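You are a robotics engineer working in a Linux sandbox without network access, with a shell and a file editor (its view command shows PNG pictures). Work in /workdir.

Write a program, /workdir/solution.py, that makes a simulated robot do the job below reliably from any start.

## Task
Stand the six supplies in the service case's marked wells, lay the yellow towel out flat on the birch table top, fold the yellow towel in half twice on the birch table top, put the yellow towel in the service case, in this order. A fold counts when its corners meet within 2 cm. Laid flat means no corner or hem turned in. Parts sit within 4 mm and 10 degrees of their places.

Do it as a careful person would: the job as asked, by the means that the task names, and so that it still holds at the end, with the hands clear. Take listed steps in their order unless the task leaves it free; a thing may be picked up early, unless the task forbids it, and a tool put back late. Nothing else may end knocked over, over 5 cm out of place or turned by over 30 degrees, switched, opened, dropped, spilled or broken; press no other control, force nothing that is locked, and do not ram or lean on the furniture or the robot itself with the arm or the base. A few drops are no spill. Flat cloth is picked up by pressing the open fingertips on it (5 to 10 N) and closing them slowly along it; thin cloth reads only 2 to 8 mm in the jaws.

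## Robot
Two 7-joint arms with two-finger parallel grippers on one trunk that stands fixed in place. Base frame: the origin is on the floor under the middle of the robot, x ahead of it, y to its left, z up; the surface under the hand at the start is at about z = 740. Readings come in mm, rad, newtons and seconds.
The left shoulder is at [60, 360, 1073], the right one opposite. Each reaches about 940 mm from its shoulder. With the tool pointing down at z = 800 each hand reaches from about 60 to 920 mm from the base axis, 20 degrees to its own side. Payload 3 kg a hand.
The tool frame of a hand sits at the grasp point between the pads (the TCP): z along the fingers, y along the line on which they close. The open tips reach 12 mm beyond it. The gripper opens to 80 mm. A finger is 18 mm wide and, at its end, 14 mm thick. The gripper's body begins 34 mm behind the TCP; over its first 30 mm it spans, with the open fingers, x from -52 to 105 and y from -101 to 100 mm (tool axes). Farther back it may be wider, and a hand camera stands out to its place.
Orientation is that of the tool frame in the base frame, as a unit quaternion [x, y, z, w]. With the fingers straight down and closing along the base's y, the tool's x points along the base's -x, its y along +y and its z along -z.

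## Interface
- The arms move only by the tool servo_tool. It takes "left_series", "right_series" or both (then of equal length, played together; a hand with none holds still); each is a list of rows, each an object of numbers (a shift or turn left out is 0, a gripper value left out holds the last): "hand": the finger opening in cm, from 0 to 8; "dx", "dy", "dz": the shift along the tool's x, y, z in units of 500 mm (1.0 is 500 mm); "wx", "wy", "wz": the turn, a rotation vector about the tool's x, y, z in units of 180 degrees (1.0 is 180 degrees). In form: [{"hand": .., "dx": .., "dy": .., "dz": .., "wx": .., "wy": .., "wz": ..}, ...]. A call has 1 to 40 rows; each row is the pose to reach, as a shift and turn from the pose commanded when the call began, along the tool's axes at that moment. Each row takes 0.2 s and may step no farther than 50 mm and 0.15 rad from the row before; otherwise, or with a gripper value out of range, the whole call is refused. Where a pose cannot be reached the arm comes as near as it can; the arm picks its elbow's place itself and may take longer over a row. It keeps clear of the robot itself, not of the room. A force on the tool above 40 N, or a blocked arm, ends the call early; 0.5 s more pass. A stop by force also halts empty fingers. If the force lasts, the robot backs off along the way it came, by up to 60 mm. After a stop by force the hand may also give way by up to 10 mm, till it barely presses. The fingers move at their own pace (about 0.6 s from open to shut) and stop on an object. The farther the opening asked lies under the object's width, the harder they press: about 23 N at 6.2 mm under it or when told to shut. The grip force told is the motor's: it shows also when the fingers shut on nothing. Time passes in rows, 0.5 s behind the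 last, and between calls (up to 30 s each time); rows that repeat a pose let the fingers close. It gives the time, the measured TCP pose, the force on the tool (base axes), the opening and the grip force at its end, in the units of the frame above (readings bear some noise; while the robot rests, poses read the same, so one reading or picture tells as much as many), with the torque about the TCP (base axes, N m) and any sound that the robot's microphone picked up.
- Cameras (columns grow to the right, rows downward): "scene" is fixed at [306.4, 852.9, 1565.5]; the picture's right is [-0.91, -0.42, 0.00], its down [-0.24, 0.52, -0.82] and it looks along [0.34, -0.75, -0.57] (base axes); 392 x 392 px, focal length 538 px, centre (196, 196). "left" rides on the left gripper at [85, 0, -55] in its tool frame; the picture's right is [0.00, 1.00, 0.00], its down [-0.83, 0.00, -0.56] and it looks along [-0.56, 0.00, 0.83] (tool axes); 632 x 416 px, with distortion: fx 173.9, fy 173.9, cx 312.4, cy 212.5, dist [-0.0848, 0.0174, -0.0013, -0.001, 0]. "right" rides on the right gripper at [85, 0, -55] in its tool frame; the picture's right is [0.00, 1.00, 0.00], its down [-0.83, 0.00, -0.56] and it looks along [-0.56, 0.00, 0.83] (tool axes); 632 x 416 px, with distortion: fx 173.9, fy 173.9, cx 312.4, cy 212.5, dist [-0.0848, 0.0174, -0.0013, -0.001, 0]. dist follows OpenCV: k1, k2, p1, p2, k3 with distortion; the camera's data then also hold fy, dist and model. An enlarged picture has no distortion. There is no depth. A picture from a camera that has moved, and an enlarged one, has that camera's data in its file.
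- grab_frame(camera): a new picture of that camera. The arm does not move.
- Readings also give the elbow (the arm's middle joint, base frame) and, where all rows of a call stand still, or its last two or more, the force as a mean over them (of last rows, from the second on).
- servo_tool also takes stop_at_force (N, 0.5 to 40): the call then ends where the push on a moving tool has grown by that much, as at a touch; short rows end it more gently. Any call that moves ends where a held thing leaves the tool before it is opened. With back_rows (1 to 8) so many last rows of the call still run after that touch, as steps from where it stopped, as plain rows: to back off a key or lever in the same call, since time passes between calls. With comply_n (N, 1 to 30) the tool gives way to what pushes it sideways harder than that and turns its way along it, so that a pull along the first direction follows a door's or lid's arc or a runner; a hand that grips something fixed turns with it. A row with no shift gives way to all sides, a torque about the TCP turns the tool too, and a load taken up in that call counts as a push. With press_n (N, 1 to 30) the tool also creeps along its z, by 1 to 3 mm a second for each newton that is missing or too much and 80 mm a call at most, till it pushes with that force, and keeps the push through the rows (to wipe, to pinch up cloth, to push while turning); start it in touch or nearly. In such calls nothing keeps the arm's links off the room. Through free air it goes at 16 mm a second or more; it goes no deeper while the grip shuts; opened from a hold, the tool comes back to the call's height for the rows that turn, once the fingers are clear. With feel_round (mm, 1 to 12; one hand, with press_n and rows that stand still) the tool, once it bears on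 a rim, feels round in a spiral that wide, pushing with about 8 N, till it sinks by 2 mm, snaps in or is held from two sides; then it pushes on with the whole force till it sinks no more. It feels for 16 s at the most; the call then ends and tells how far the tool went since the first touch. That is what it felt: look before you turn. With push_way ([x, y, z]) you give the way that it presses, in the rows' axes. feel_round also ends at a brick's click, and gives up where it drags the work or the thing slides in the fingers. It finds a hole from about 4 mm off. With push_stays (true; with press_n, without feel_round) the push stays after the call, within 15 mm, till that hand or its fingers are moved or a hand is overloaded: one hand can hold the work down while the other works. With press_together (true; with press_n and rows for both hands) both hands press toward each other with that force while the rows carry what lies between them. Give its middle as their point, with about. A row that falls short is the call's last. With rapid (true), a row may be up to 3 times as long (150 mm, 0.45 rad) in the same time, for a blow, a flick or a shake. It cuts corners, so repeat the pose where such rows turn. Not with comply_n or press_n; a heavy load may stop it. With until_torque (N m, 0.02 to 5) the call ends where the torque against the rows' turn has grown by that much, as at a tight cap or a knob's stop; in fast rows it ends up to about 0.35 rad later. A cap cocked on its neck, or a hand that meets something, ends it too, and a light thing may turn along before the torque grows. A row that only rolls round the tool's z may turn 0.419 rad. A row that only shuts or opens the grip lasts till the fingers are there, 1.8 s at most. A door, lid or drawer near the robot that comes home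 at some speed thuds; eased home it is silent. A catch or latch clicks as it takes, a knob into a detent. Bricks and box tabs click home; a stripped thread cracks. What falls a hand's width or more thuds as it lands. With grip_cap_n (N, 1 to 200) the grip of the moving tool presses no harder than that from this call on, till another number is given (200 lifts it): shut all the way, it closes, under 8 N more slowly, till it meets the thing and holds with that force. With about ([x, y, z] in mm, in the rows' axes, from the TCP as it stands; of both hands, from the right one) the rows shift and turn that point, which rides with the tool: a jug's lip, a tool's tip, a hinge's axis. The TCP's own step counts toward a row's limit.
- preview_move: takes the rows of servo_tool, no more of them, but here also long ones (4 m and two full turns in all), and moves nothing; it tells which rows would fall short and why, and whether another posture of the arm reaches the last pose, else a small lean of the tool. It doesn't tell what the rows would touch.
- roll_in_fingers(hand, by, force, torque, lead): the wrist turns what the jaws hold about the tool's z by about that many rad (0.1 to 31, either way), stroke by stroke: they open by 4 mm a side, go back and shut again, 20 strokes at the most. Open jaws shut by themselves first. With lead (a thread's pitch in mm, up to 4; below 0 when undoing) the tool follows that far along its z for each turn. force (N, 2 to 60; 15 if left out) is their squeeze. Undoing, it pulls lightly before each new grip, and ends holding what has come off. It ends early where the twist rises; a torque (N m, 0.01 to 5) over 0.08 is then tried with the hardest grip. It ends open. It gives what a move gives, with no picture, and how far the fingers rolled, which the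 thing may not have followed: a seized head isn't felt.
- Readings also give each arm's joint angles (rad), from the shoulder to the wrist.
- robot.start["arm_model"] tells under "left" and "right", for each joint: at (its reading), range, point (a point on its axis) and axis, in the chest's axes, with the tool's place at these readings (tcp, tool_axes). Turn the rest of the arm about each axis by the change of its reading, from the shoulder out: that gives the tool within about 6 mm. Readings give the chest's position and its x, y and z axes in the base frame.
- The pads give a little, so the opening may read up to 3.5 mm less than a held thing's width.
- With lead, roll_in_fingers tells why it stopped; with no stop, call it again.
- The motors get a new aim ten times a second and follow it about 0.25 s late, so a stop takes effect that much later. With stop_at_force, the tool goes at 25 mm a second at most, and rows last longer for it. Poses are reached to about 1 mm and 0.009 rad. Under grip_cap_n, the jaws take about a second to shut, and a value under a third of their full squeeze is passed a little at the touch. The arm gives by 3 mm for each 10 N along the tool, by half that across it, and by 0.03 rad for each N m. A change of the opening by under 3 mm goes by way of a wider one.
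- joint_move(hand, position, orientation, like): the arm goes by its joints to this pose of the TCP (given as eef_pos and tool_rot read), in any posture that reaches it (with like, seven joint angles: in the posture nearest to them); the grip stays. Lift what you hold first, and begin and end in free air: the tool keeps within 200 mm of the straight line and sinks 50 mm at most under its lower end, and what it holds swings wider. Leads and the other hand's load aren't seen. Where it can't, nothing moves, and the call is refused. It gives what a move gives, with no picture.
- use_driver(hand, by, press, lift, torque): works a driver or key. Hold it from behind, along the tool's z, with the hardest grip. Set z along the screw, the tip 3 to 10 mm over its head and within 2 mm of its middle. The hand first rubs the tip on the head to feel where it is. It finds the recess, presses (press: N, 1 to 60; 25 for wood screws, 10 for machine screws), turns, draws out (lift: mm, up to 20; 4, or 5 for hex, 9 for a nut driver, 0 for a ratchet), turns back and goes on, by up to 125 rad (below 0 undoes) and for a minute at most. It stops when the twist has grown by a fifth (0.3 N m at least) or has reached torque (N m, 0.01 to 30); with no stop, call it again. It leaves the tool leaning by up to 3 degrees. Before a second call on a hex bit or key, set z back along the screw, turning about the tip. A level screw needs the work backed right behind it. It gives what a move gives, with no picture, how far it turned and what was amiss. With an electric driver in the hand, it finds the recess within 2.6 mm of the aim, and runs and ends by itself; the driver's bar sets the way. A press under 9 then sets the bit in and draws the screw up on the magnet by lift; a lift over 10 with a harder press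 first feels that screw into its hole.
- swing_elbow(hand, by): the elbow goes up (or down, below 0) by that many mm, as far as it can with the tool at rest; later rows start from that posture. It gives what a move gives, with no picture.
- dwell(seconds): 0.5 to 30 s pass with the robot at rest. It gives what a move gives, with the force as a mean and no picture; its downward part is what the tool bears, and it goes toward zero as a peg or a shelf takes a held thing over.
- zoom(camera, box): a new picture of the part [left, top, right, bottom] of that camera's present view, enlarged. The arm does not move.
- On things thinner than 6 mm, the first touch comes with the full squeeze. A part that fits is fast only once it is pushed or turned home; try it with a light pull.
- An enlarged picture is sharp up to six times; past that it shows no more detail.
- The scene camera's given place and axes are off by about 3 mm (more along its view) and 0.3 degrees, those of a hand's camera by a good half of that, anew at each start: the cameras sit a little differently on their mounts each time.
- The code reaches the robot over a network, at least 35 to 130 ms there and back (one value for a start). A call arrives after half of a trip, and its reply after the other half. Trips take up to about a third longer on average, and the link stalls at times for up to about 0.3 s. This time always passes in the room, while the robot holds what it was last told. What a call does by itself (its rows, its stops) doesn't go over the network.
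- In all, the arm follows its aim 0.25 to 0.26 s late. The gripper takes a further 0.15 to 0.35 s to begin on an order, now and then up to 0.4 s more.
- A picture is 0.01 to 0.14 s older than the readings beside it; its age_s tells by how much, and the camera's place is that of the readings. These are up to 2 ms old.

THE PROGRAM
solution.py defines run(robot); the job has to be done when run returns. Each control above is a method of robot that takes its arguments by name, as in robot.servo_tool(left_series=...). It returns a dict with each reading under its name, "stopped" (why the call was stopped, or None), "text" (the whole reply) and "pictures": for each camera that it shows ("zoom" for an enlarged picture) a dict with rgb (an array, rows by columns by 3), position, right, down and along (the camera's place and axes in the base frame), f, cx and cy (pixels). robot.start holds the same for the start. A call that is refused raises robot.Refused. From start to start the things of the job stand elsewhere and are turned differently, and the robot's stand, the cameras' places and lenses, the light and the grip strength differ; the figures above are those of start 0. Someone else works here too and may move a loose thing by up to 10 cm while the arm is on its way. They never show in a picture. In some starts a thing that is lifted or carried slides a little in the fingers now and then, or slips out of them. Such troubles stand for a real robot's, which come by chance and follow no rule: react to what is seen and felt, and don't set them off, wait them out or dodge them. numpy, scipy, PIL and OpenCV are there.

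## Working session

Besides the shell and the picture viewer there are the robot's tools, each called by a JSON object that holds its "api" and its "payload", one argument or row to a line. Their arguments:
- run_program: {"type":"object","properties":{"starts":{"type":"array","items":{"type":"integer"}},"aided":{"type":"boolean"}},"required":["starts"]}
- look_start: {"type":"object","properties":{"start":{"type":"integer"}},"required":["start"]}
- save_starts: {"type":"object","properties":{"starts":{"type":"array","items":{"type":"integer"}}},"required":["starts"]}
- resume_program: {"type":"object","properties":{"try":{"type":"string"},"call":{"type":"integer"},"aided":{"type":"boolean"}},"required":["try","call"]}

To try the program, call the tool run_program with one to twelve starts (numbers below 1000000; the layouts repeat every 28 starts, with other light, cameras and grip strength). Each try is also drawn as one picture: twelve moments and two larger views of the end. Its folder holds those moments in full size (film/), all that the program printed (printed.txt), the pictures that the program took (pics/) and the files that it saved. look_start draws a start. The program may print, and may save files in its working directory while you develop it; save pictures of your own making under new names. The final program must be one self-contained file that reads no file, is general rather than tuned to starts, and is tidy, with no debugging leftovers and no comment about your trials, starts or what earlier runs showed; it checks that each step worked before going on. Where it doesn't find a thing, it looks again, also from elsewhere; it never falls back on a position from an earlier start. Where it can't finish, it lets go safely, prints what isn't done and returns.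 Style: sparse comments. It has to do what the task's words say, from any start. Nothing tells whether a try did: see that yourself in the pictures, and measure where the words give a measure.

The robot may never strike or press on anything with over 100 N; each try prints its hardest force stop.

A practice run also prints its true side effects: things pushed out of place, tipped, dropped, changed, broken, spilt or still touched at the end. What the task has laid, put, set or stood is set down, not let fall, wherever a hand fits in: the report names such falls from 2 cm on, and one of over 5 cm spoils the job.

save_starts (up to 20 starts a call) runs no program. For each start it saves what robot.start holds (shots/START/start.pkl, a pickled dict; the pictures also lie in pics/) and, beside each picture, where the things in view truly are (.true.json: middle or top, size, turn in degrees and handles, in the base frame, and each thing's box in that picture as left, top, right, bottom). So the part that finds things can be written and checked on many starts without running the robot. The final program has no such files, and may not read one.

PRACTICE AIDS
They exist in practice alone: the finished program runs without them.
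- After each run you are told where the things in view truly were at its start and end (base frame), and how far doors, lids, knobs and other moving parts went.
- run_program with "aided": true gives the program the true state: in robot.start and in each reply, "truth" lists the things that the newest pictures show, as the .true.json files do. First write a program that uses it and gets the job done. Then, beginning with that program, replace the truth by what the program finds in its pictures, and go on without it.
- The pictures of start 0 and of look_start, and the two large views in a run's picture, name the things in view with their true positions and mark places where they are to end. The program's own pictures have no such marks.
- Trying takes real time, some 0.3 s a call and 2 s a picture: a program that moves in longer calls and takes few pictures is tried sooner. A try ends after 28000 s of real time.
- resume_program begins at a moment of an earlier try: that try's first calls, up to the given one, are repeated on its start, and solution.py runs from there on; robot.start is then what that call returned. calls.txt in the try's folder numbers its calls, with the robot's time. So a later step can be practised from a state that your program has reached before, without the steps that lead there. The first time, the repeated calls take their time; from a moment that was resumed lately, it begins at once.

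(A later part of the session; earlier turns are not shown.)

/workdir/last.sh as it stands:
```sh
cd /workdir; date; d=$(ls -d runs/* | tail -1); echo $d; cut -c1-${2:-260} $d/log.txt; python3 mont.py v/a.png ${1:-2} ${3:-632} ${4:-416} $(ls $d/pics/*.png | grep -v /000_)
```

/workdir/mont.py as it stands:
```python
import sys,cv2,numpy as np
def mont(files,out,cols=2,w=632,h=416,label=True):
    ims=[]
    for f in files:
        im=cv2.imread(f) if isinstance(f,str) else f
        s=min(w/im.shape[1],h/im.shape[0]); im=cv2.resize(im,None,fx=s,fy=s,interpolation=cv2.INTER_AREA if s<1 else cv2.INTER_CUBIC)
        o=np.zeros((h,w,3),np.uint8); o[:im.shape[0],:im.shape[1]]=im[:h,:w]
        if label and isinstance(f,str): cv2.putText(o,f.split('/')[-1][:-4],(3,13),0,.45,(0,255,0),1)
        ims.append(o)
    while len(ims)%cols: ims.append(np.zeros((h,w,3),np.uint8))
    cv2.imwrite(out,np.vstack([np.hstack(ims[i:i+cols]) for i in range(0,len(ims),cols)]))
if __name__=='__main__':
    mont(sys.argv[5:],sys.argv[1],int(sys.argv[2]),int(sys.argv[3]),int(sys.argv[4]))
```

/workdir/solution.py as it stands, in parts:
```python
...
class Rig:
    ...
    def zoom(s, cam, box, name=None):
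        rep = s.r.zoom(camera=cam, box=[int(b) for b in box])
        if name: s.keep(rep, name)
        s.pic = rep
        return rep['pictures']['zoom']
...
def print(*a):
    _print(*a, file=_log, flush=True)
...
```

View /workdir/v/a.png

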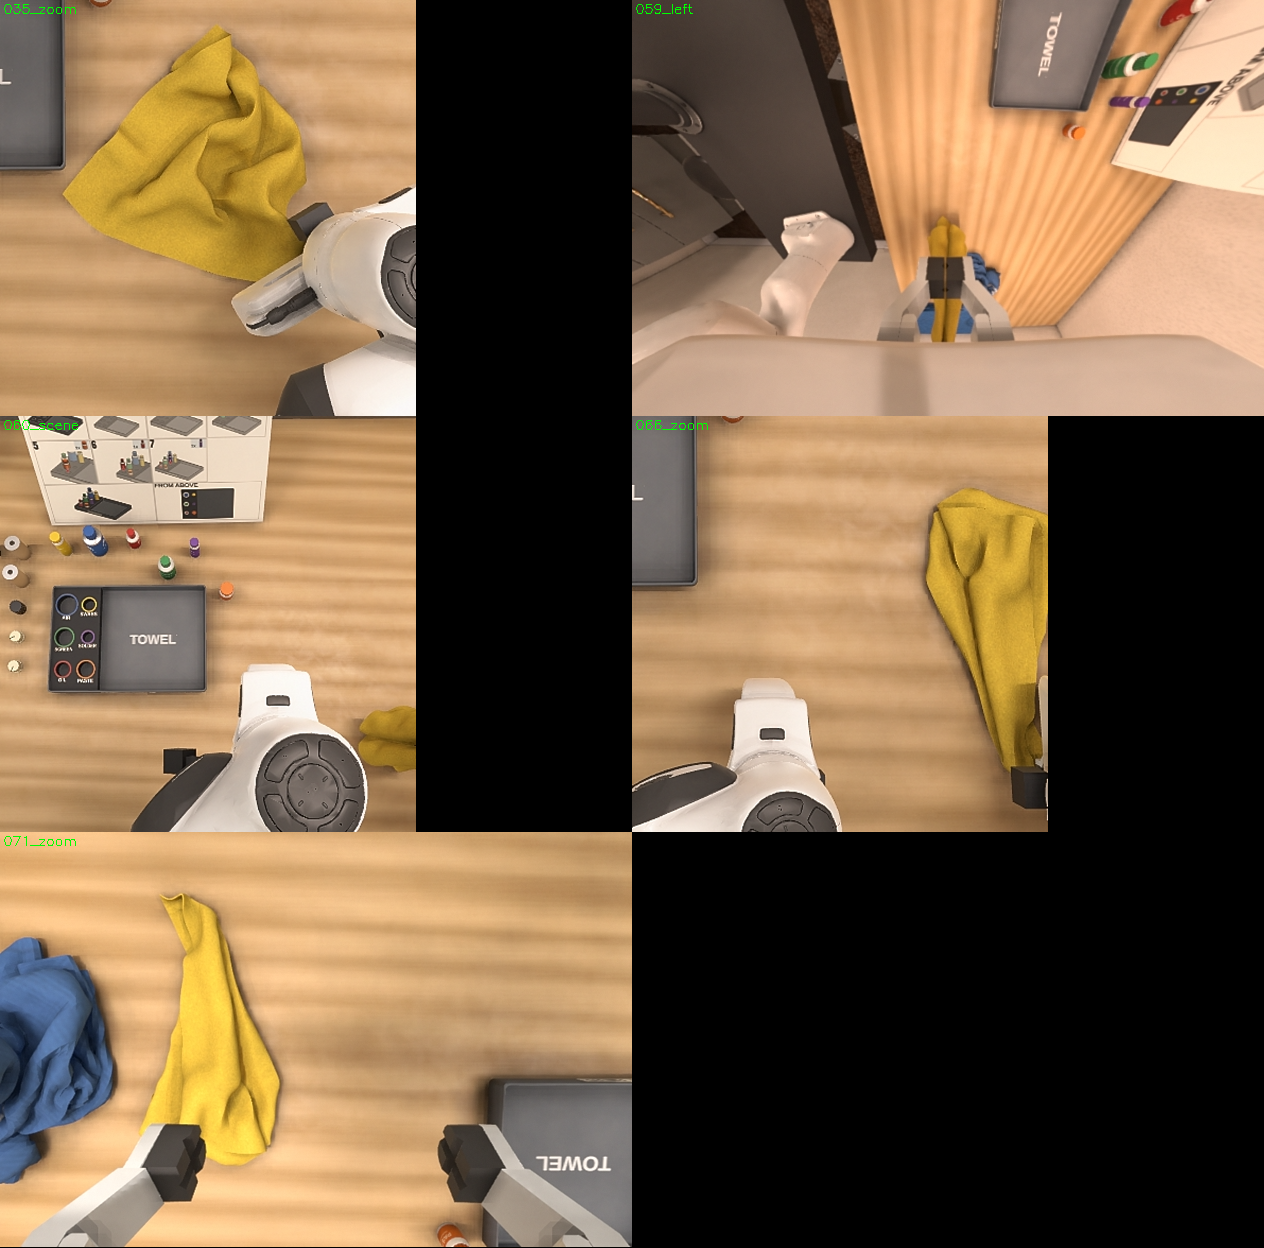

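```bash
cd /workdir; cat > src/a_motion.py <<'E'
"""Packs the service case: six supplies into their wells, then the towel, spread out and folded twice."""
import itertools

import cv2
import numpy as np
from scipy import ndimage, optimize
from scipy.spatial.transform import Rotation as Rot

HANDS = ("left", "right")
OTHER = {"left": "right", "right": "left"}
SIDE = {"left": 1.0, "right": -1.0}
UP = np.array([0.0, 0.0, 1.0])
TIP = 12.3


class Failed(Exception):
    pass


def vec(*parts):
    return np.hstack(parts).astype(float)


def norm(v):
    return np.linalg.norm(v, axis=-1)


def unit(v):
    v = np.asarray(v, float)
    return v / np.maximum(norm(v), 1e-9)[..., None]


def heading(v):
    return float(np.degrees(np.arctan2(v[1], v[0])))


def toward(deg):
    return np.array([np.cos(np.radians(deg)), np.sin(np.radians(deg))])


def wrap(deg, period=360.0):
    return (deg + period / 2) % period - period / 2


def ori(yaw=0.0, pitch=0.0, roll=0.0):
    """Tool axes: fingers down, leaning by pitch toward the heading yaw; the camera is behind them."""
    return Rot.from_euler("ZYX", [yaw, -pitch, roll], degrees=True).as_matrix() @ np.diag([-1.0, 1.0, -1.0])


def turn_between(a, b):
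    return Rot.from_matrix(a.T @ b).as_rotvec()


def blend(a, b, t):
    return a[0] + t * (b[0] - a[0]), a[1] @ Rot.from_rotvec(t * turn_between(a[1], b[1])).as_matrix()


class Rig:
    """Moves to poses given in the base frame, on top of the robot's relative rows."""

    def __init__(self, robot):
        self.robot = robot
        self.last = robot.start
        self.aim = {h: self.pose(h) for h in HANDS}

    def pose(self, hand):
        return vec(self.last[hand + "_eef_pos"]), Rot.from_quat(self.last[hand + "_tool_rot"]).as_matrix()

    def at(self, hand):
        return self.pose(hand)[0]

    def gap(self, hand):
        return self.last[hand + "_finger_gap"]

    def joints(self, hand):
        return vec(self.last[hand + "_joint angles"])

    def force(self, hand):
        return vec(self.last.get(hand + "_mean force") or self.last[hand + "_wrist_force"])

    def rows(self, hand, track):
        p0, r0 = self.aim[hand]
        rows = []
        for p, r, gap in track:
            step = vec(r0.T @ (p - p0) / 500, turn_between(r0, r) / np.pi)
            rows.append(dict(zip(("dx", "dy", "dz", "wx", "wy", "wz"), map(float, step))))
            if gap is not None:
                rows[-1]["hand"] = float(np.clip(gap / 10, 0, 8))
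        return rows

    def play(self, tracks, **options):
        """Runs lists of (position, axes, opening); returns why they stopped early, or None."""
        count = max(len(t) for t in tracks.values())
        for first in range(0, count, 40):
            part = {h: t[first:first + 40] for h, t in tracks.items()}
            self.last = self.robot.servo_tool(**{h + "_series": self.rows(h, t) for h, t in part.items()}, **options)
            stopped = self.last["stopped"]
            for hand, track in part.items():
                self.follow(hand, track[-1][:2], bool(stopped) or "press_n" in options or "comply_n" in options)
            if stopped:
                return stopped
        return None

    def follow(self, hand, aim, lost):
        p, r = self.pose(hand)
        p = p - 0.25 * UP * self.force(hand)[2] * (abs(self.force(hand)[2]) > 2.5)
        off, twist = norm(p - aim[0]), norm(turn_between(aim[1], r))
        shift = 1.0 if lost or off > 3 else 0.25
        self.aim[hand] = (aim[0] + shift * (p - aim[0]), blend(aim, (p, r), 1.0 if twist > 0.02 else 0.2)[1])

    def path(self, ways, step=40.0, turn=0.13, hold=0, **options):
        """Moves the hands together through their waypoints (position, axes, opening); None keeps a value."""
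        now = {h: self.aim[h] for h in ways}
        tracks = {h: [] for h in ways}
        for k in range(max(len(w) for w in ways.values())):
            goals = {}
            for hand, way in ways.items():
                p, r, gap = way[min(k, len(way) - 1)]
                goals[hand] = (now[hand][0] if p is None else vec(p), now[hand][1] if r is None else r, gap)
            count = int(np.ceil(max(max(norm(g[0] - now[h][0]) / step, norm(turn_between(now[h][1], g[1])) / turn, 1)
                                    for h, g in goals.items())))
            for hand, goal in goals.items():
                tracks[hand] += [(*blend(now[hand], goal, (i + 1) / count), goal[2]) for i in range(count)]
                now[hand] = goal[:2]
        return self.play({h: t + t[-1:] * hold for h, t in tracks.items()}, **options)

    def go(self, goals, **options):
        return self.path({h: [g] for h, g in goals.items()}, **options)

    def move(self, hand, p=None, r=None, gap=None, **options):
        return self.go({hand: (p, r, gap)}, **options)

    def shift(self, hand, by, **options):
        return self.move(hand, self.aim[hand][0] + by, **options)

    def wait(self, seconds):
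        self.last = self.robot.dwell(seconds=seconds)

E
cat > src/dbg.py <<'E'

import time, pickle
_log = open('log.txt', 'w')
def log(*a): print(*a, file=_log, flush=True)
def thing(rep, name):
    for t in rep.get('truth', []):
        if t['name'] == name: return t
def brief(g, h):
    r = g.last
    return f"t={r['time_s']} p={r[h+'_eef_pos']} F={g.force(h)} gap={r[h+'_finger_gap']} gf={r[h+'_grasp_force']} {(r['stopped'] or '')[:90]}"
def tws(g):
    t = thing(g.last, 'yellow towel')
    return t and f"own={[[int(a) for a in k] for k in t['own_corners']]} open={t['lies_open']} top={t['top_z']} " + str({k: v for k, v in t.items() if k not in ('name', 'centre', 'corners', 'own_corners', 'lies_open', 'top_z')} or '')
def own(g): return np.array(thing(g.last, 'yellow towel')['own_corners'])
E
cat > src/e1.py <<'E'
def pinch(g, h, xy, R, gap=36, f=5, cap=5):
    g.move(h, [xy[0], xy[1], 830], R, gap, grip_cap_n=200)
    g.move(h, [xy[0], xy[1], 757])
    g.move(h, hold=6, press_n=f); log(' press', brief(g, h))
    g.move(h, gap=0, hold=5, grip_cap_n=cap, press_n=f); log(' shut', brief(g, h))
    g.move(h, gap=0, grip_cap_n=200); log(' hard', brief(g, h))
def run(robot):
    g = Rig(robot)
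    g.move('right', [380, -300, 800], step=20, gap=0, grip_cap_n=200); log(tws(g))
    k = own(g)[3]; c = np.array(thing(g.last, 'yellow towel')['centre'])
    d = unit((c - k)[:2])
    g.move('left', [k[0], k[1], 950], ori(-90))
    pinch(g, 'left', k[:2] + 20 * d, ori(-90))
    g.move('left', [k[0], k[1] - 25, 800], step=20)
    g.go({'left': ([430, -70, 1100], ori(-90), None), 'right': ([430, -310, 1100], ori(90), None)}, step=30); log(brief(g, 'left'), brief(g, 'right')); log(tws(g))
    for w in (260, 270, 275, 280, 285, 290, 295):
        g.move('right', [430, -70 - w, 1100], hold=3); log(w, brief(g, 'right'))
        if abs(g.force('right')[1]) > 3: break
    w -= 10; log(tws(g))
    robot.grab_frame(camera='left')
    def both(x, z, **kw):
        g.go({'left': ([x, -70, z], None, None), 'right': ([x, -70 - w, z], None, None)}, **kw); log(tws(g))
    both(660, 1070, step=20)
    both(620, 1010, step=20)
    both(340, 770, step=20)
    both(330, 756, step=10)
    robot.zoom(camera='scene', box=[160, 170, 380, 390])
    g.go({'left': (None, None, 36), 'right': (None, None, 36)})
    both(330, 850, step=20)
    g.go({'left': ([400, 200, 1000], ori(), None), 'right': ([540, -200, 1000], ori(0, -30), 80)}); log(tws(g))
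    robot.zoom(camera='right', box=[172, 100, 452, 320])
E
cat src/a_motion.py src/dbg.py src/e1.py > solution.py
```

```text
(no output)
```

{"api": "resume_program", "payload": {
  "try": "004_start2",
  "call": 27,
  "aided": true
}}

```text
start 2: the program ran to its end; ended at 91 s after 26 calls; force stops 0; side effects: none; picture: runs/006_start2/film.png
truly, at the start (base frame, mm): air duster can middle [805.0, 205.0, 789.0], turned -64.0 degrees; screen cleaner bottle middle [754.0, 69.0, 781.0], turned 169.0 degrees; foam swab tube middle [799.0, 270.0, 782.0], turned -26.0 degrees; thermal paste jar middle [711.0, -44.0, 763.0], turned -108.0 degrees; fan oil bottle middle [814.0, 135.0, 773.0], turned -86.0 degrees; solder coil tube middle [792.0, 16.0, 776.0], turned -65.0 degrees; yellow towel middle [572.0, -133.0, 759.0], its own corners [[688.0, -130.0, 744.0], [641.0, -169.0, 741.0], [538.0, -218.0, 741.0], [514.0, -4.0, 741.0]], 29% lying open; birch table top top [661.0, 65.0, 740.0], turned 90.0 degrees; service case top [621.0, 97.0, 747.0], turned 90.0 degrees; tube shield middle [739.0, 355.0, 771.0], turned -90.0 degrees; service case middle [621.0, 140.0, 756.0], turned -90.0 degrees; fuse cap middle [683.0, 355.0, 753.0], turned -90.0 degrees; amplifier knob middle [627.0, 355.0, 749.0], turned -110.0 degrees; amplifier knob middle [571.0, 355.0, 749.0], turned -65.0 degrees; tube shield middle [795.0, 355.0, 771.0], turned -90.0 degrees; amplifier knob middle [627.0, 415.0, 749.0], turned -30.0 degrees
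truly, at the end (base frame, mm): air duster can middle [805.0, 205.0, 789.0], turned -64.0 degrees; screen cleaner bottle middle [754.0, 69.0, 781.0], turned 169.0 degrees; foam swab tube middle [799.0, 270.0, 782.0], turned -26.0 degrees; thermal paste jar middle [711.0, -44.0, 763.0], turned -108.0 degrees; fan oil bottle middle [814.0, 135.0, 773.0], turned -86.0 degrees; solder coil tube middle [792.0, 16.0, 776.0], turned -65.0 degrees; yellow towel middle [511.0, -318.0, 750.0], its own corners [[556.0, -279.0, 741.0], [578.0, -392.0, 756.0], [323.0, -370.0, 756.0], [564.0, -389.0, 741.0]], 31% lying open; birch table top top [661.0, 65.0, 740.0], turned 90.0 degrees; service case top [621.0, 97.0, 747.0], turned 90.0 degrees; service case middle [621.0, 140.0, 756.0], turned -90.0 degrees; amplifier knob middle [571.0, 355.0, 749.0], turned -65.0 degrees; amplifier knob middle [571.0, 415.0, 749.0], turned -130.0 degrees; amplifier knob middle [627.0, 355.0, 749.0], turned -110.0 degrees; amplifier knob middle [627.0, 415.0, 749.0], turned -30.0 degrees; fuse cap middle [683.0, 355.0, 753.0], turned -90.0 degrees; blue t-shirt middle [506.0, -554.0, 781.0], its own corners (two of the hem, then the upper outer ends) [[370.0, -510.0, 742.0], [506.0, -536.0, 741.0], [420.0, -630.0, 743.0], [436.0, -475.0, 741.0]], the middle of its top edge [645.0, -562.0, 749.0], 13% lying open
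```

```bash
bash /workdir/last.sh 2 260
```

```text
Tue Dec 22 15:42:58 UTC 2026
runs/006_start2
own=[[666, -188, 742], [603, -204, 741], [375, -303, 790], [446, -30, 741]] open=0.49 top=803.0 
 press t=55.1 p=[455.4, -49.1, 754.1] F=[-0.82  1.04  4.21] gap=36.3 gf=0.1 
 shut t=59.3 p=[455.4, -49.2, 754.2] F=[-0.45 -0.72  4.84] gap=0.0 gf=30.9 
 hard t=60.1 p=[455.4, -49.2, 754.2] F=[-0.45 -0.96  4.35] gap=0.0 gf=30.6 
t=64.2 p=[429.5, -71.4, 1099.3] F=[-0.2  0.5  0.1] gap=0.0 gf=31.1  t=64.2 p=[430.8, -308.2, 1100.5] F=[-1.1 -0.5 -0.9] gap=2.6 gf=14.3 
own=[[474, -201, 741], [409, -319, 855], [431, -315, 1090], [405, -321, 809]] open=0.14 top=1097.0 
260 t=65.7 p=[429.9, -327.8, 1101.3] F=[ 0.05 -0.19  0.09] gap=2.6 gf=13.4 
270 t=67.0 p=[430.0, -339.4, 1099.9] F=[ 0.11 -0.23 -0.29] gap=2.6 gf=13.9 
275 t=68.5 p=[429.9, -344.9, 1099.7] F=[-0.16 -0.12 -0.29] gap=2.6 gf=13.9 
280 t=69.8 p=[429.9, -349.7, 1099.5] F=[ 0.19  0.13 -0.47] gap=2.6 gf=14.1 
285 t=71.2 p=[429.9, -354.3, 1099.5] F=[-0.23  0.04 -0.23] gap=2.6 gf=14.4 
290 t=72.7 p=[429.8, -359.5, 1099.8] F=[-0.37  0.19 -0.4 ] gap=2.6 gf=14.0 
295 t=74.0 p=[429.8, -365.1, 1099.9] F=[ 0.12 -0.01 -0.29] gap=2.6 gf=13.7 
own=[[440, -238, 741], [418, -378, 852], [430, -372, 1089], [413, -380, 809]] open=0.15 top=1096.0 
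own=[[557, -284, 741], [668, -367, 818], [659, -363, 1059], [664, -359, 778]] open=0.16 top=1066.0 
own=[[557, -284, 741], [615, -365, 758], [621, -363, 1001], [592, -390, 741]] open=0.15 top=1007.0 
own=[[556, -279, 741], [576, -393, 766], [340, -363, 760], [573, -385, 742]] open=0.3 top=773.0 
own=[[556, -279, 741], [578, -392, 756], [331, -363, 746], [564, -388, 741]] open=0.31 top=771.0 
own=[[556, -279, 741], [578, -392, 756], [323, -370, 756], [564, -389, 741]] open=0.31 top=771.0 
own=[[556, -279, 741], [578, -392, 756], [323, -370, 756], [564, -389, 741]] open=0.31 top=771.0 
```

View /workdir/v/a.png

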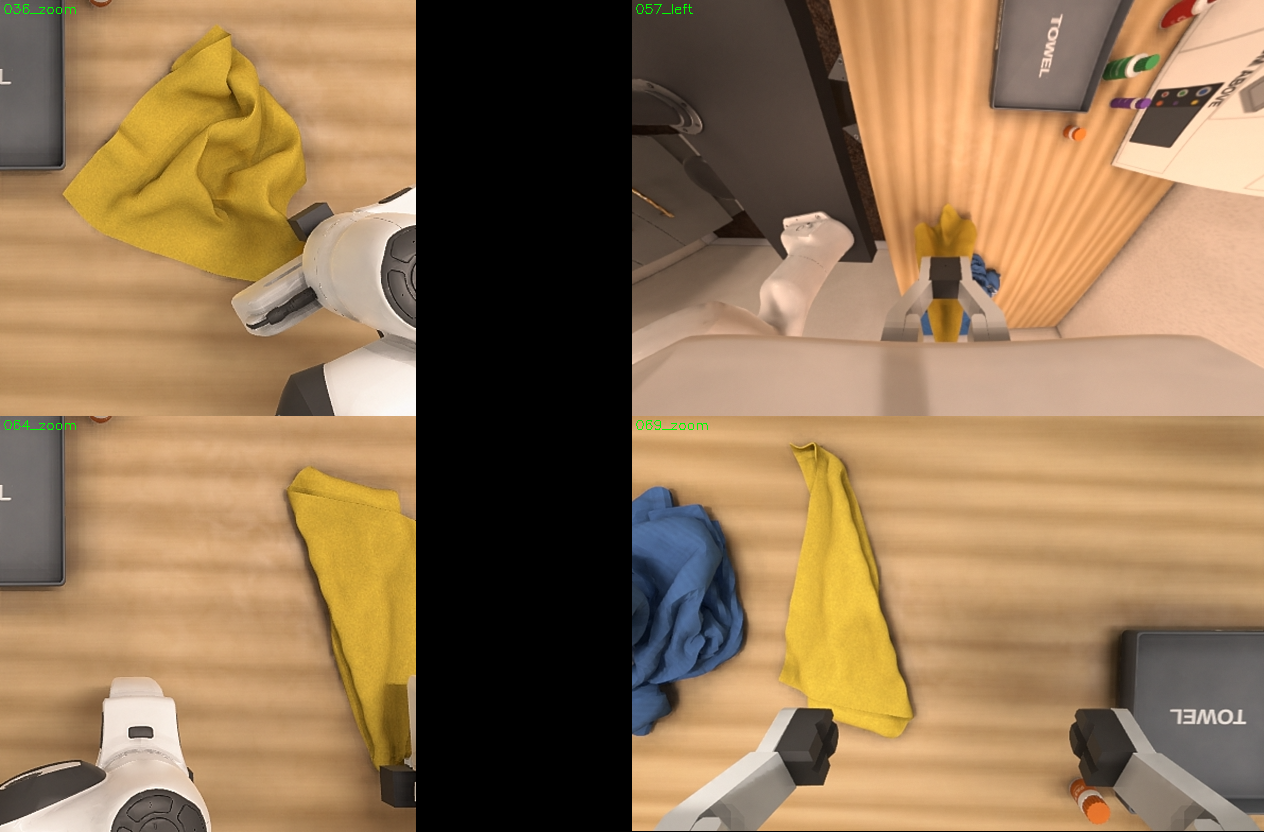

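```bash
cd /workdir; python3 - <<'E'
s=open('src/e1.py').read()
s=s.replace("""    pinch(g, 'left', k[:2] + 20 * d, ori(-90))
""","""    for dd in (28, 34, 40):
        k = own(g)[3]
        pinch(g, 'left', k[:2] + dd * d, ori(heading(d)), gap=26)
        if g.gap('left') > 1: break
    else: return
""").replace("'left': ([430, -70, 1100], ori(-90), None), 'right': ([430, -310, 1100], ori(90), None)","'left': ([430, -70, 1100], ori(-50), None), 'right': ([430, -310, 1100], ori(50), None)").replace("(260, 270,","(250, 255, 260, 265, 270,")
open('src/e1.py','w').write(s)
E
cat src/a_motion.py src/dbg.py src/e1.py > solution.py
```

```text
(no output)
```

{"api": "resume_program", "payload": {
  "try": "004_start2",
  "call": 27,
  "aided": true
}}

```text
start 2: the program ran to its end; ended at 78 s after 17 calls; force stops 0; side effects: call towel is still touched; picture: runs/007_start2/film.png
truly, at the start (base frame, mm): air duster can middle [805.0, 205.0, 789.0], turned -64.0 degrees; screen cleaner bottle middle [754.0, 69.0, 781.0], turned 169.0 degrees; foam swab tube middle [799.0, 270.0, 782.0], turned -26.0 degrees; thermal paste jar middle [711.0, -44.0, 763.0], turned -108.0 degrees; fan oil bottle middle [814.0, 135.0, 773.0], turned -86.0 degrees; solder coil tube middle [792.0, 16.0, 776.0], turned -65.0 degrees; yellow towel middle [572.0, -133.0, 759.0], its own corners [[688.0, -130.0, 744.0], [641.0, -169.0, 741.0], [538.0, -218.0, 741.0], [514.0, -4.0, 741.0]], 29% lying open; birch table top top [661.0, 65.0, 740.0], turned 90.0 degrees; service case top [621.0, 97.0, 747.0], turned 90.0 degrees; tube shield middle [739.0, 355.0, 771.0], turned -90.0 degrees; service case middle [621.0, 140.0, 756.0], turned -90.0 degrees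; fuse cap middle [683.0, 355.0, 753.0], turned -90.0 degrees; amplifier knob middle [627.0, 355.0, 749.0], turned -110.0 degrees; amplifier knob middle [571.0, 355.0, 749.0], turned -65.0 degrees; tube shield middle [795.0, 355.0, 771.0], turned -90.0 degrees; amplifier knob middle [627.0, 415.0, 749.0], turned -30.0 degrees
truly, at the end (base frame, mm): air duster can middle [805.0, 205.0, 789.0], turned -64.0 degrees; screen cleaner bottle middle [754.0, 69.0, 781.0], turned 169.0 degrees; foam swab tube middle [799.0, 270.0, 782.0], turned -26.0 degrees; thermal paste jar middle [711.0, -44.0, 763.0], turned -108.0 degrees; fan oil bottle middle [814.0, 135.0, 773.0], turned -86.0 degrees; solder coil tube middle [792.0, 16.0, 776.0], turned -65.0 degrees; yellow towel middle [517.0, -185.0, 757.0], its own corners [[663.0, -188.0, 742.0], [603.0, -204.0, 741.0], [374.0, -303.0, 790.0], [439.0, -24.0, 747.0]], 45% lying open; birch table top top [661.0, 65.0, 740.0], turned 90.0 degrees; service case top [621.0, 97.0, 747.0], turned 90.0 degrees; blue t-shirt middle [506.0, -554.0, 781.0], its own corners (two of the hem, then the upper outer ends) [[370.0, -510.0, 742.0], [506.0, -536.0, 741.0], [420.0, -630.0, 743.0], [436.0, -475.0, 741.0]], the middle of its top edge [645.0, -562.0, 749.0], 13% lying open; service case middle [621.0, 140.0, 756.0], turned -90.0 degrees; amplifier knob middle [571.0, 355.0, 749.0], turned -65.0 degrees
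```

```bash
bash /workdir/last.sh 2 260
```

```text
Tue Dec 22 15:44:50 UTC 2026
runs/007_start2
own=[[666, -188, 742], [603, -204, 741], [375, -303, 790], [446, -30, 741]] open=0.49 top=803.0 
 press t=55.3 p=[458.1, -56.1, 754.1] F=[-0.72  1.06  3.87] gap=25.6 gf=0.0 
 shut t=59.1 p=[458.3, -56.6, 754.2] F=[-0.98 -0.75  5.23] gap=0.1 gf=31.0 
 hard t=59.9 p=[458.3, -56.6, 754.2] F=[-0.87 -0.55  4.84] gap=0.1 gf=30.9 
 press t=64.1 p=[463.3, -59.1, 753.9] F=[-0.71  1.31  4.01] gap=26.2 gf=0.1 
 shut t=67.9 p=[463.0, -59.4, 754.0] F=[-0.21 -0.85  4.94] gap=0.1 gf=14.2 
 hard t=68.7 p=[463.1, -59.4, 754.0] F=[ 0.61 -0.38  5.69] gap=0.1 gf=13.6 
 press t=73.2 p=[458.1, -62.8, 754.1] F=[-1.15  0.35  4.3 ] gap=26.2 gf=0.1 
 shut t=76.8 p=[458.8, -62.8, 753.9] F=[-0.17 -0.14  4.95] gap=0.1 gf=28.5 
 hard t=77.6 p=[458.8, -62.8, 753.9] F=[-0.56 -0.6   4.08] gap=0.1 gf=27.5 
```

View /workdir/v/a.png

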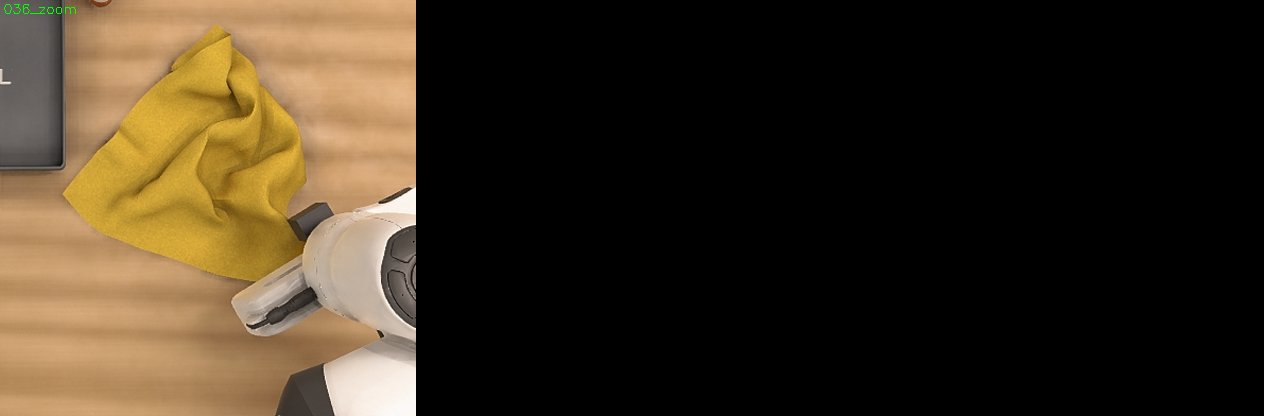

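```bash
cd /workdir; cat > src/e2.py <<'E'
def pinch(g, h, xy, R, gap=36, f=5, cap=5):
    g.move(h, [xy[0], xy[1], 800], R, gap, grip_cap_n=200)
    g.move(h, [xy[0], xy[1], 757])
    g.move(h, hold=6, press_n=f); log(' press', brief(g, h))
    g.robot.zoom(camera=h, box=[182, 170, 442, 340])
    g.move(h, gap=0, hold=3, grip_cap_n=cap, press_n=f); log(' shut', brief(g, h))
    g.robot.zoom(camera=h, box=[182, 170, 442, 340])
def run(robot):
    g = Rig(robot)
    g.move('right', [380, -300, 800], step=20, gap=0, grip_cap_n=200)
    g.move('right', [380, -280, 780], step=20)
    k = own(g)[3]; c = np.array(thing(g.last, 'yellow towel')['centre'])
    d = unit((c - k)[:2])
    g.move('left', [k[0], k[1], 950], ori(-60))
    for dd, gap, f, cap in ((28, 26, 8, 200), (30, 40, 8, 200), (36, 50, 8, 5)):
        k = own(g)[3]
        pinch(g, 'left', k[:2] + dd * d, ori(heading(d)), gap, f, cap)
        g.shift('left', [0, 0, 30], step=10, grip_cap_n=200); log(brief(g, 'left'), tws(g))
        g.robot.zoom(camera='left', box=[182, 170, 442, 340])
        g.shift('left', [0, 0, -28], step=10)
        g.move('left', gap=gap + 4, hold=3); log(brief(g, 'left'), tws(g))
E
cat src/a_motion.py src/dbg.py src/e2.py > solution.py
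```

```text
(no output)
```

{"api": "resume_program", "payload": {
  "try": "004_start2",
  "call": 26,
  "aided": true
}}

```text
start 2: the program ran to its end; ended at 98 s after 33 calls; force stops 2, the hardest at 40 N; side effects: call towel is still touched; picture: runs/008_start2/film.png
truly, at the start (base frame, mm): air duster can middle [805.0, 205.0, 789.0], turned -64.0 degrees; screen cleaner bottle middle [754.0, 69.0, 781.0], turned 169.0 degrees; foam swab tube middle [799.0, 270.0, 782.0], turned -26.0 degrees; thermal paste jar middle [711.0, -44.0, 763.0], turned -108.0 degrees; fan oil bottle middle [814.0, 135.0, 773.0], turned -86.0 degrees; solder coil tube middle [792.0, 16.0, 776.0], turned -65.0 degrees; yellow towel middle [572.0, -133.0, 759.0], its own corners [[688.0, -130.0, 744.0], [641.0, -169.0, 741.0], [538.0, -218.0, 741.0], [514.0, -4.0, 741.0]], 29% lying open; birch table top top [661.0, 65.0, 740.0], turned 90.0 degrees; service case top [621.0, 97.0, 747.0], turned 90.0 degrees; tube shield middle [739.0, 355.0, 771.0], turned -90.0 degrees; service case middle [621.0, 140.0, 756.0], turned -90.0 degrees; fuse cap middle [683.0, 355.0, 753.0], turned -90.0 degrees; amplifier knob middle [627.0, 355.0, 749.0], turned -110.0 degrees; amplifier knob middle [571.0, 355.0, 749.0], turned -65.0 degrees; tube shield middle [795.0, 355.0, 771.0], turned -90.0 degrees; amplifier knob middle [627.0, 415.0, 749.0], turned -30.0 degrees
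truly, at the end (base frame, mm): air duster can middle [805.0, 205.0, 789.0], turned -64.0 degrees; screen cleaner bottle middle [754.0, 69.0, 781.0], turned 169.0 degrees; foam swab tube middle [799.0, 270.0, 782.0], turned -26.0 degrees; thermal paste jar middle [711.0, -44.0, 763.0], turned -108.0 degrees; fan oil bottle middle [814.0, 135.0, 773.0], turned -86.0 degrees; solder coil tube middle [792.0, 16.0, 776.0], turned -65.0 degrees; yellow towel middle [516.0, -182.0, 754.0], its own corners [[663.0, -186.0, 745.0], [603.0, -204.0, 741.0], [374.0, -285.0, 771.0], [439.0, -18.0, 742.0]], 49% lying open; birch table top top [661.0, 65.0, 740.0], turned 90.0 degrees; service case top [621.0, 97.0, 747.0], turned 90.0 degrees; service case middle [621.0, 140.0, 756.0], turned -90.0 degrees; blue t-shirt middle [506.0, -554.0, 781.0], its own corners (two of the hem, then the upper outer ends) [[370.0, -510.0, 742.0], [506.0, -536.0, 741.0], [420.0, -630.0, 743.0], [436.0, -475.0, 741.0]], the middle of its top edge [645.0, -562.0, 749.0], 13% lying open; amplifier knob middle [571.0, 355.0, 749.0], turned -65.0 degrees; amplifier knob middle [627.0, 355.0, 749.0], turned -110.0 degrees
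```

```bash
bash /workdir/last.sh 3 260 474 312
```

```text
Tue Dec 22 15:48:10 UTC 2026
runs/008_start2
 press t=55.5 p=[456.1, -57.4, 754.0] F=[-1.23  1.61  7.07] gap=26.0 gf=0.4 
 shut t=61.8 p=[456.0, -58.3, 754.2] F=[ 0.12 -0.08  7.74] gap=0.0 gf=16.2 
t=63.1 p=[455.9, -56.6, 779.3] F=[-0.6  0.5  0.4] gap=0.0 gf=15.7  own=[[665, -189, 742], [603, -204, 741], [374, -285, 770], [442, -22, 742]] open=0.49 top=789.0 
t=66.6 p=[455.3, -57.0, 754.3] F=[-0.06  0.03  0.68] gap=29.8 gf=0.2  own=[[665, -188, 742], [603, -204, 741], [374, -285, 771], [445, -22, 743]] open=0.49 top=789.0 
 press t=71.1 p=[458.3, -50.5, 754.0] F=[-0.56  2.05  7.14] gap=40.0 gf=0.1 
 shut t=77.5 p=[458.0, -51.4, 753.9] F=[-0.48  0.47  8.16] gap=2.0 gf=0.0 
t=79.3 p=[457.5, -50.4, 779.6] F=[ 0.4 -0.3  0.4] gap=0.0 gf=31.2  own=[[664, -188, 742], [603, -204, 741], [374, -285, 771], [448, -17, 747]] open=0.5 top=788.0 
t=83.0 p=[458.3, -50.1, 754.5] F=[0.09 0.04 0.8 ] gap=44.1 gf=0.0  own=[[664, -188, 742], [603, -204, 741], [374, -285, 771], [443, -21, 747]] open=0.5 top=788.0 
 press t=87.5 p=[457.8, -54.2, 754.2] F=[-1.28  1.77  7.35] gap=50.3 gf=0.1 
 shut t=93.3 p=[458.0, -55.1, 753.8] F=[-1.21 -0.32  8.55] gap=3.1 gf=6.1 
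t=94.6 p=[456.7, -54.3, 779.5] F=[ 0.4 -0.9 -0.3] gap=2.3 gf=40.1  own=[[663, -186, 745], [603, -204, 741], [374, -285, 770], [445, -30, 791]] open=0.44 top=791.0 
t=98.0 p=[458.3, -53.6, 754.1] F=[0.44 0.55 5.15] gap=53.0 gf=0.0  own=[[663, -186, 745], [603, -204, 741], [374, -285, 771], [439, -18, 742]] open=0.49 top=789.0 
```

View /workdir/v/a.png

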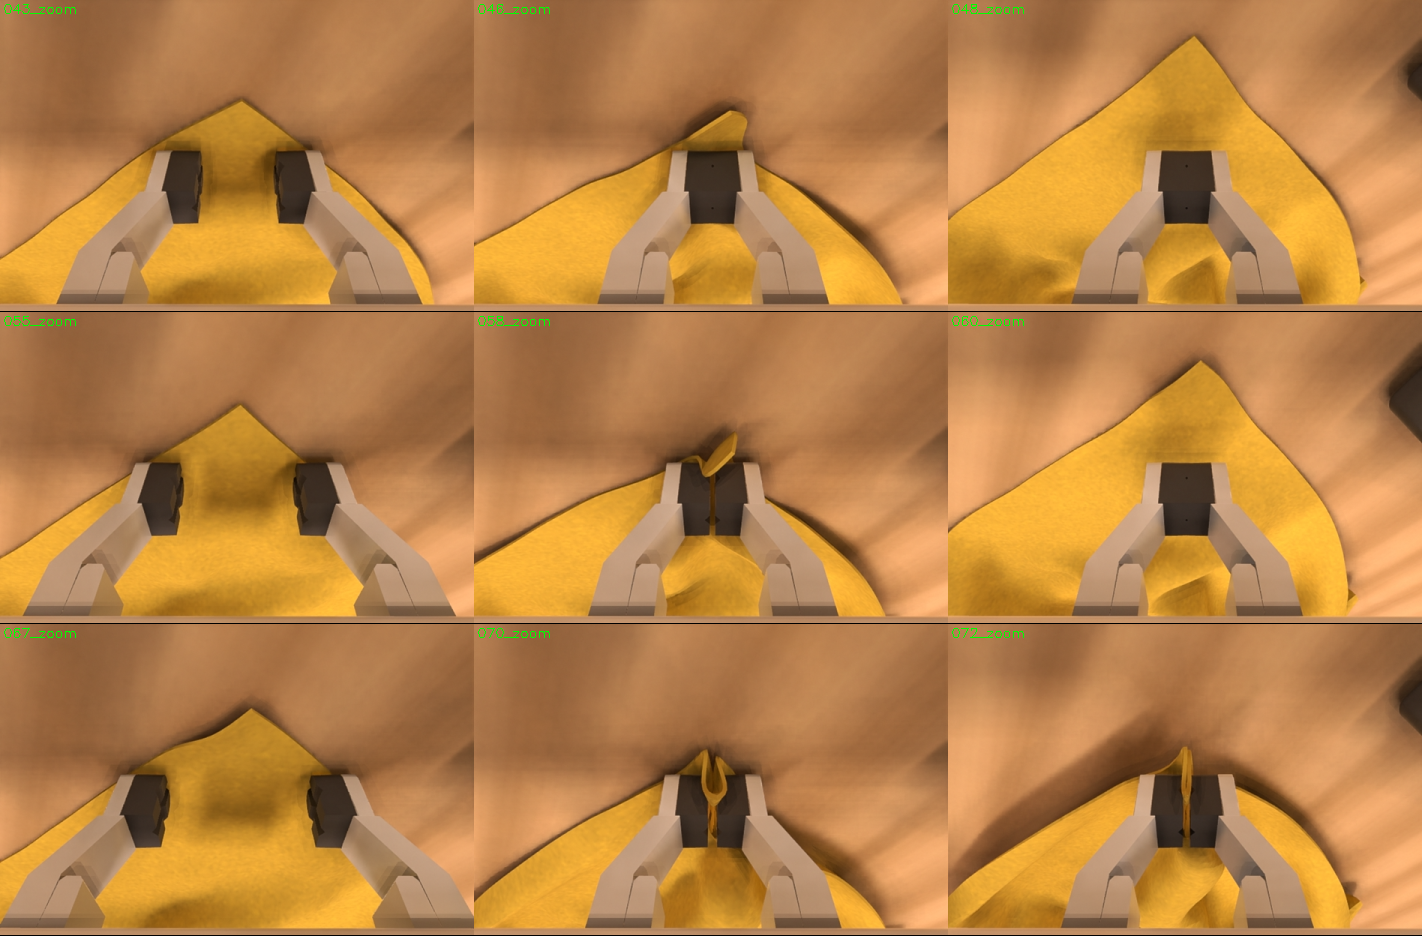

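```bash
cd /workdir; python3 - <<'E'
s=open('src/e1.py').read()
s=s.replace("(28, 34, 40)","(34, 38, 42)").replace("gap=26)","gap=56, f=7)").replace("log(tws(g))\n    k = own","g.move('right', [380, -280, 780], step=20)\n    k = own",1).replace("(250, 255,","(245, 250, 255,").replace("(None, None, 36)","(None, None, 56)").replace("both(330, 756, step=10)","both(330, 754, step=10)")
open('src/e1.py','w').write(s)
E
cat src/a_motion.py src/dbg.py src/e1.py > solution.py
```

```text
(no output)
```

{"api": "resume_program", "payload": {
  "try": "004_start2",
  "call": 26,
  "aided": true
}}

```text
start 2: the program ran to its end; ended at 93 s after 24 calls; force stops 0; side effects: none; picture: runs/009_start2/film.png
truly, at the start (base frame, mm): air duster can middle [805.0, 205.0, 789.0], turned -64.0 degrees; screen cleaner bottle middle [754.0, 69.0, 781.0], turned 169.0 degrees; foam swab tube middle [799.0, 270.0, 782.0], turned -26.0 degrees; thermal paste jar middle [711.0, -44.0, 763.0], turned -108.0 degrees; fan oil bottle middle [814.0, 135.0, 773.0], turned -86.0 degrees; solder coil tube middle [792.0, 16.0, 776.0], turned -65.0 degrees; yellow towel middle [572.0, -133.0, 759.0], its own corners [[688.0, -130.0, 744.0], [641.0, -169.0, 741.0], [538.0, -218.0, 741.0], [514.0, -4.0, 741.0]], 29% lying open; birch table top top [661.0, 65.0, 740.0], turned 90.0 degrees; service case top [621.0, 97.0, 747.0], turned 90.0 degrees; tube shield middle [739.0, 355.0, 771.0], turned -90.0 degrees; service case middle [621.0, 140.0, 756.0], turned -90.0 degrees; fuse cap middle [683.0, 355.0, 753.0], turned -90.0 degrees; amplifier knob middle [627.0, 355.0, 749.0], turned -110.0 degrees; amplifier knob middle [571.0, 355.0, 749.0], turned -65.0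 degrees; tube shield middle [795.0, 355.0, 771.0], turned -90.0 degrees; amplifier knob middle [627.0, 415.0, 749.0], turned -30.0 degrees
truly, at the end (base frame, mm): air duster can middle [805.0, 205.0, 789.0], turned -64.0 degrees; screen cleaner bottle middle [754.0, 69.0, 781.0], turned 169.0 degrees; foam swab tube middle [799.0, 270.0, 782.0], turned -26.0 degrees; thermal paste jar middle [711.0, -44.0, 763.0], turned -108.0 degrees; fan oil bottle middle [814.0, 135.0, 773.0], turned -86.0 degrees; solder coil tube middle [792.0, 16.0, 776.0], turned -65.0 degrees; yellow towel middle [451.0, -183.0, 743.0], its own corners [[588.0, -13.0, 741.0], [594.0, -315.0, 760.0], [317.0, -336.0, 754.0], [306.0, -41.0, 741.0]], 92% lying open; birch table top top [661.0, 65.0, 740.0], turned 90.0 degrees; service case top [621.0, 97.0, 747.0], turned 90.0 degrees; blue t-shirt middle [506.0, -554.0, 781.0], its own corners (two of the hem, then the upper outer ends) [[370.0, -510.0, 742.0], [506.0, -536.0, 741.0], [420.0, -630.0, 743.0], [436.0, -475.0, 741.0]], the middle of its top edge [645.0, -562.0, 749.0], 13% lying open; service case middle [621.0, 140.0, 756.0], turned -90.0 degrees
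```

```bash
bash /workdir/last.sh 3 260 520 380
```

```text
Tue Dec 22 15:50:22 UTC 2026
runs/009_start2
 press t=56.1 p=[459.6, -63.7, 754.1] F=[-1.28  0.65  5.81] gap=56.2 gf=0.1 
 shut t=62.5 p=[460.1, -64.4, 754.0] F=[ 0.41 -0.18  7.03] gap=3.0 gf=5.6 
 hard t=63.8 p=[460.1, -64.4, 754.0] F=[ 0.7  -0.61  5.78] gap=2.1 gf=40.3 
t=67.8 p=[431.0, -68.0, 1098.9] F=[ 0.2  0.  -0.1] gap=2.1 gf=39.8  t=67.8 p=[429.7, -311.0, 1099.3] F=[ 0.6  1.4 -0.7] gap=2.6 gf=14.4 
own=[[436, -39, 836], [456, -312, 857], [425, -317, 1089], [409, -41, 1083]] open=0.19 top=1101.0 
245 t=69.2 p=[429.4, -315.3, 1099.1] F=[ 0.28  0.53 -0.22] gap=2.6 gf=14.2 
250 t=70.6 p=[429.3, -320.3, 1099.1] F=[ 0.04  1.13 -0.29] gap=2.7 gf=14.4 
255 t=72.0 p=[429.3, -324.1, 1100.6] F=[-0.06  2.4  -0.21] gap=2.8 gf=14.6 
260 t=73.4 p=[430.3, -327.9, 1100.3] F=[ 0.3   5.14 -0.23] gap=2.8 gf=14.8 
own=[[433, -43, 836], [456, -326, 857], [426, -334, 1090], [407, -44, 1082]] open=0.16 top=1102.0 
own=[[672, -39, 808], [696, -317, 826], [655, -326, 1059], [636, -44, 1053]] open=0.2 top=1071.0 
own=[[604, -42, 748], [638, -321, 767], [616, -327, 1000], [596, -44, 991]] open=0.15 top=1012.0 
own=[[595, -12, 741], [602, -315, 760], [334, -326, 760], [316, -42, 751]] open=0.85 top=772.0 
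own=[[586, -12, 741], [594, -315, 760], [324, -326, 745], [306, -41, 741]] open=0.86 top=760.0 
own=[[588, -13, 741], [594, -315, 760], [317, -336, 754], [306, -41, 741]] open=0.92 top=760.0 
own=[[588, -13, 741], [594, -315, 760], [317, -336, 754], [306, -41, 741]] open=0.92 top=760.0 
```

View /workdir/v/a.png

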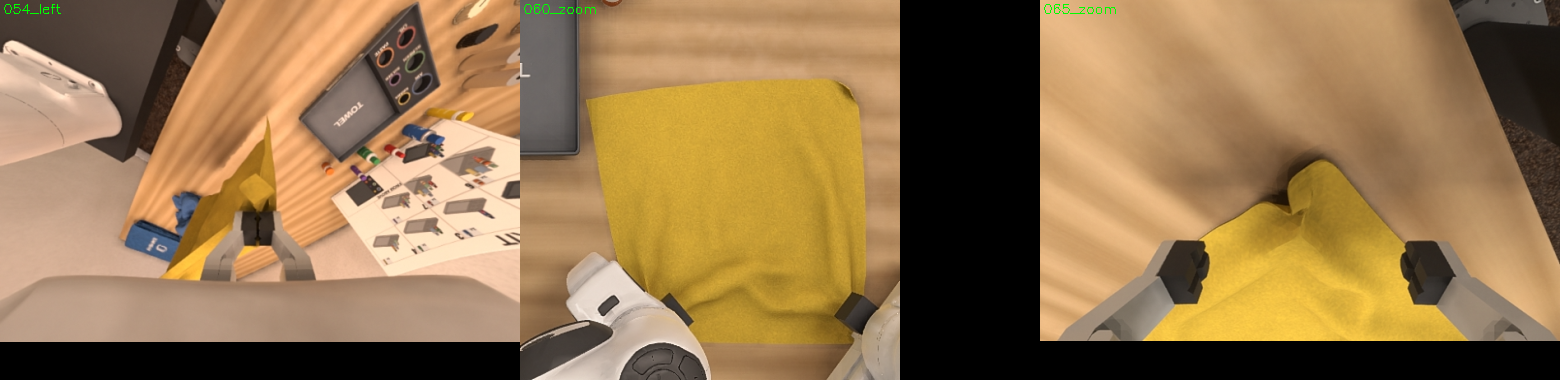

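```bash
cd /workdir; tail -8 runs/009_start2/calls.txt; ls runs/009_start2/film; cat runs/009_start2/pics/065_zoom.json; python3 -c "
import cv2; im=cv2.imread('runs/009_start2/film.png'); print(im.shape)"
```

```text
43 78.1 s servo_tool
44 82.6 s servo_tool
45 83.6 s servo_tool
46 83.7 s zoom
47 89.8 s servo_tool
48 91.5 s servo_tool
49 92.8 s servo_tool
50 92.9 s zoom
00_44s.png
01_52s.png
02_52s.png
03_63s.png
04_68s.png
05_68s.png
06_73s.png
07_73s.png
08_83s.png
09_90s.png
10_90s.png
11_93s.png
{"position": [275.2, -384.6, 850.0], "right": [-0.7631, 0.6463, 0.0037], "down": [0.5379, 0.632, 0.558], "along": [0.3583, 0.4278, -0.8298], "f": 301.9, "cx": 315.7, "cy": 211.3, "age_s": 0.038}(1000, 1280, 3)
```

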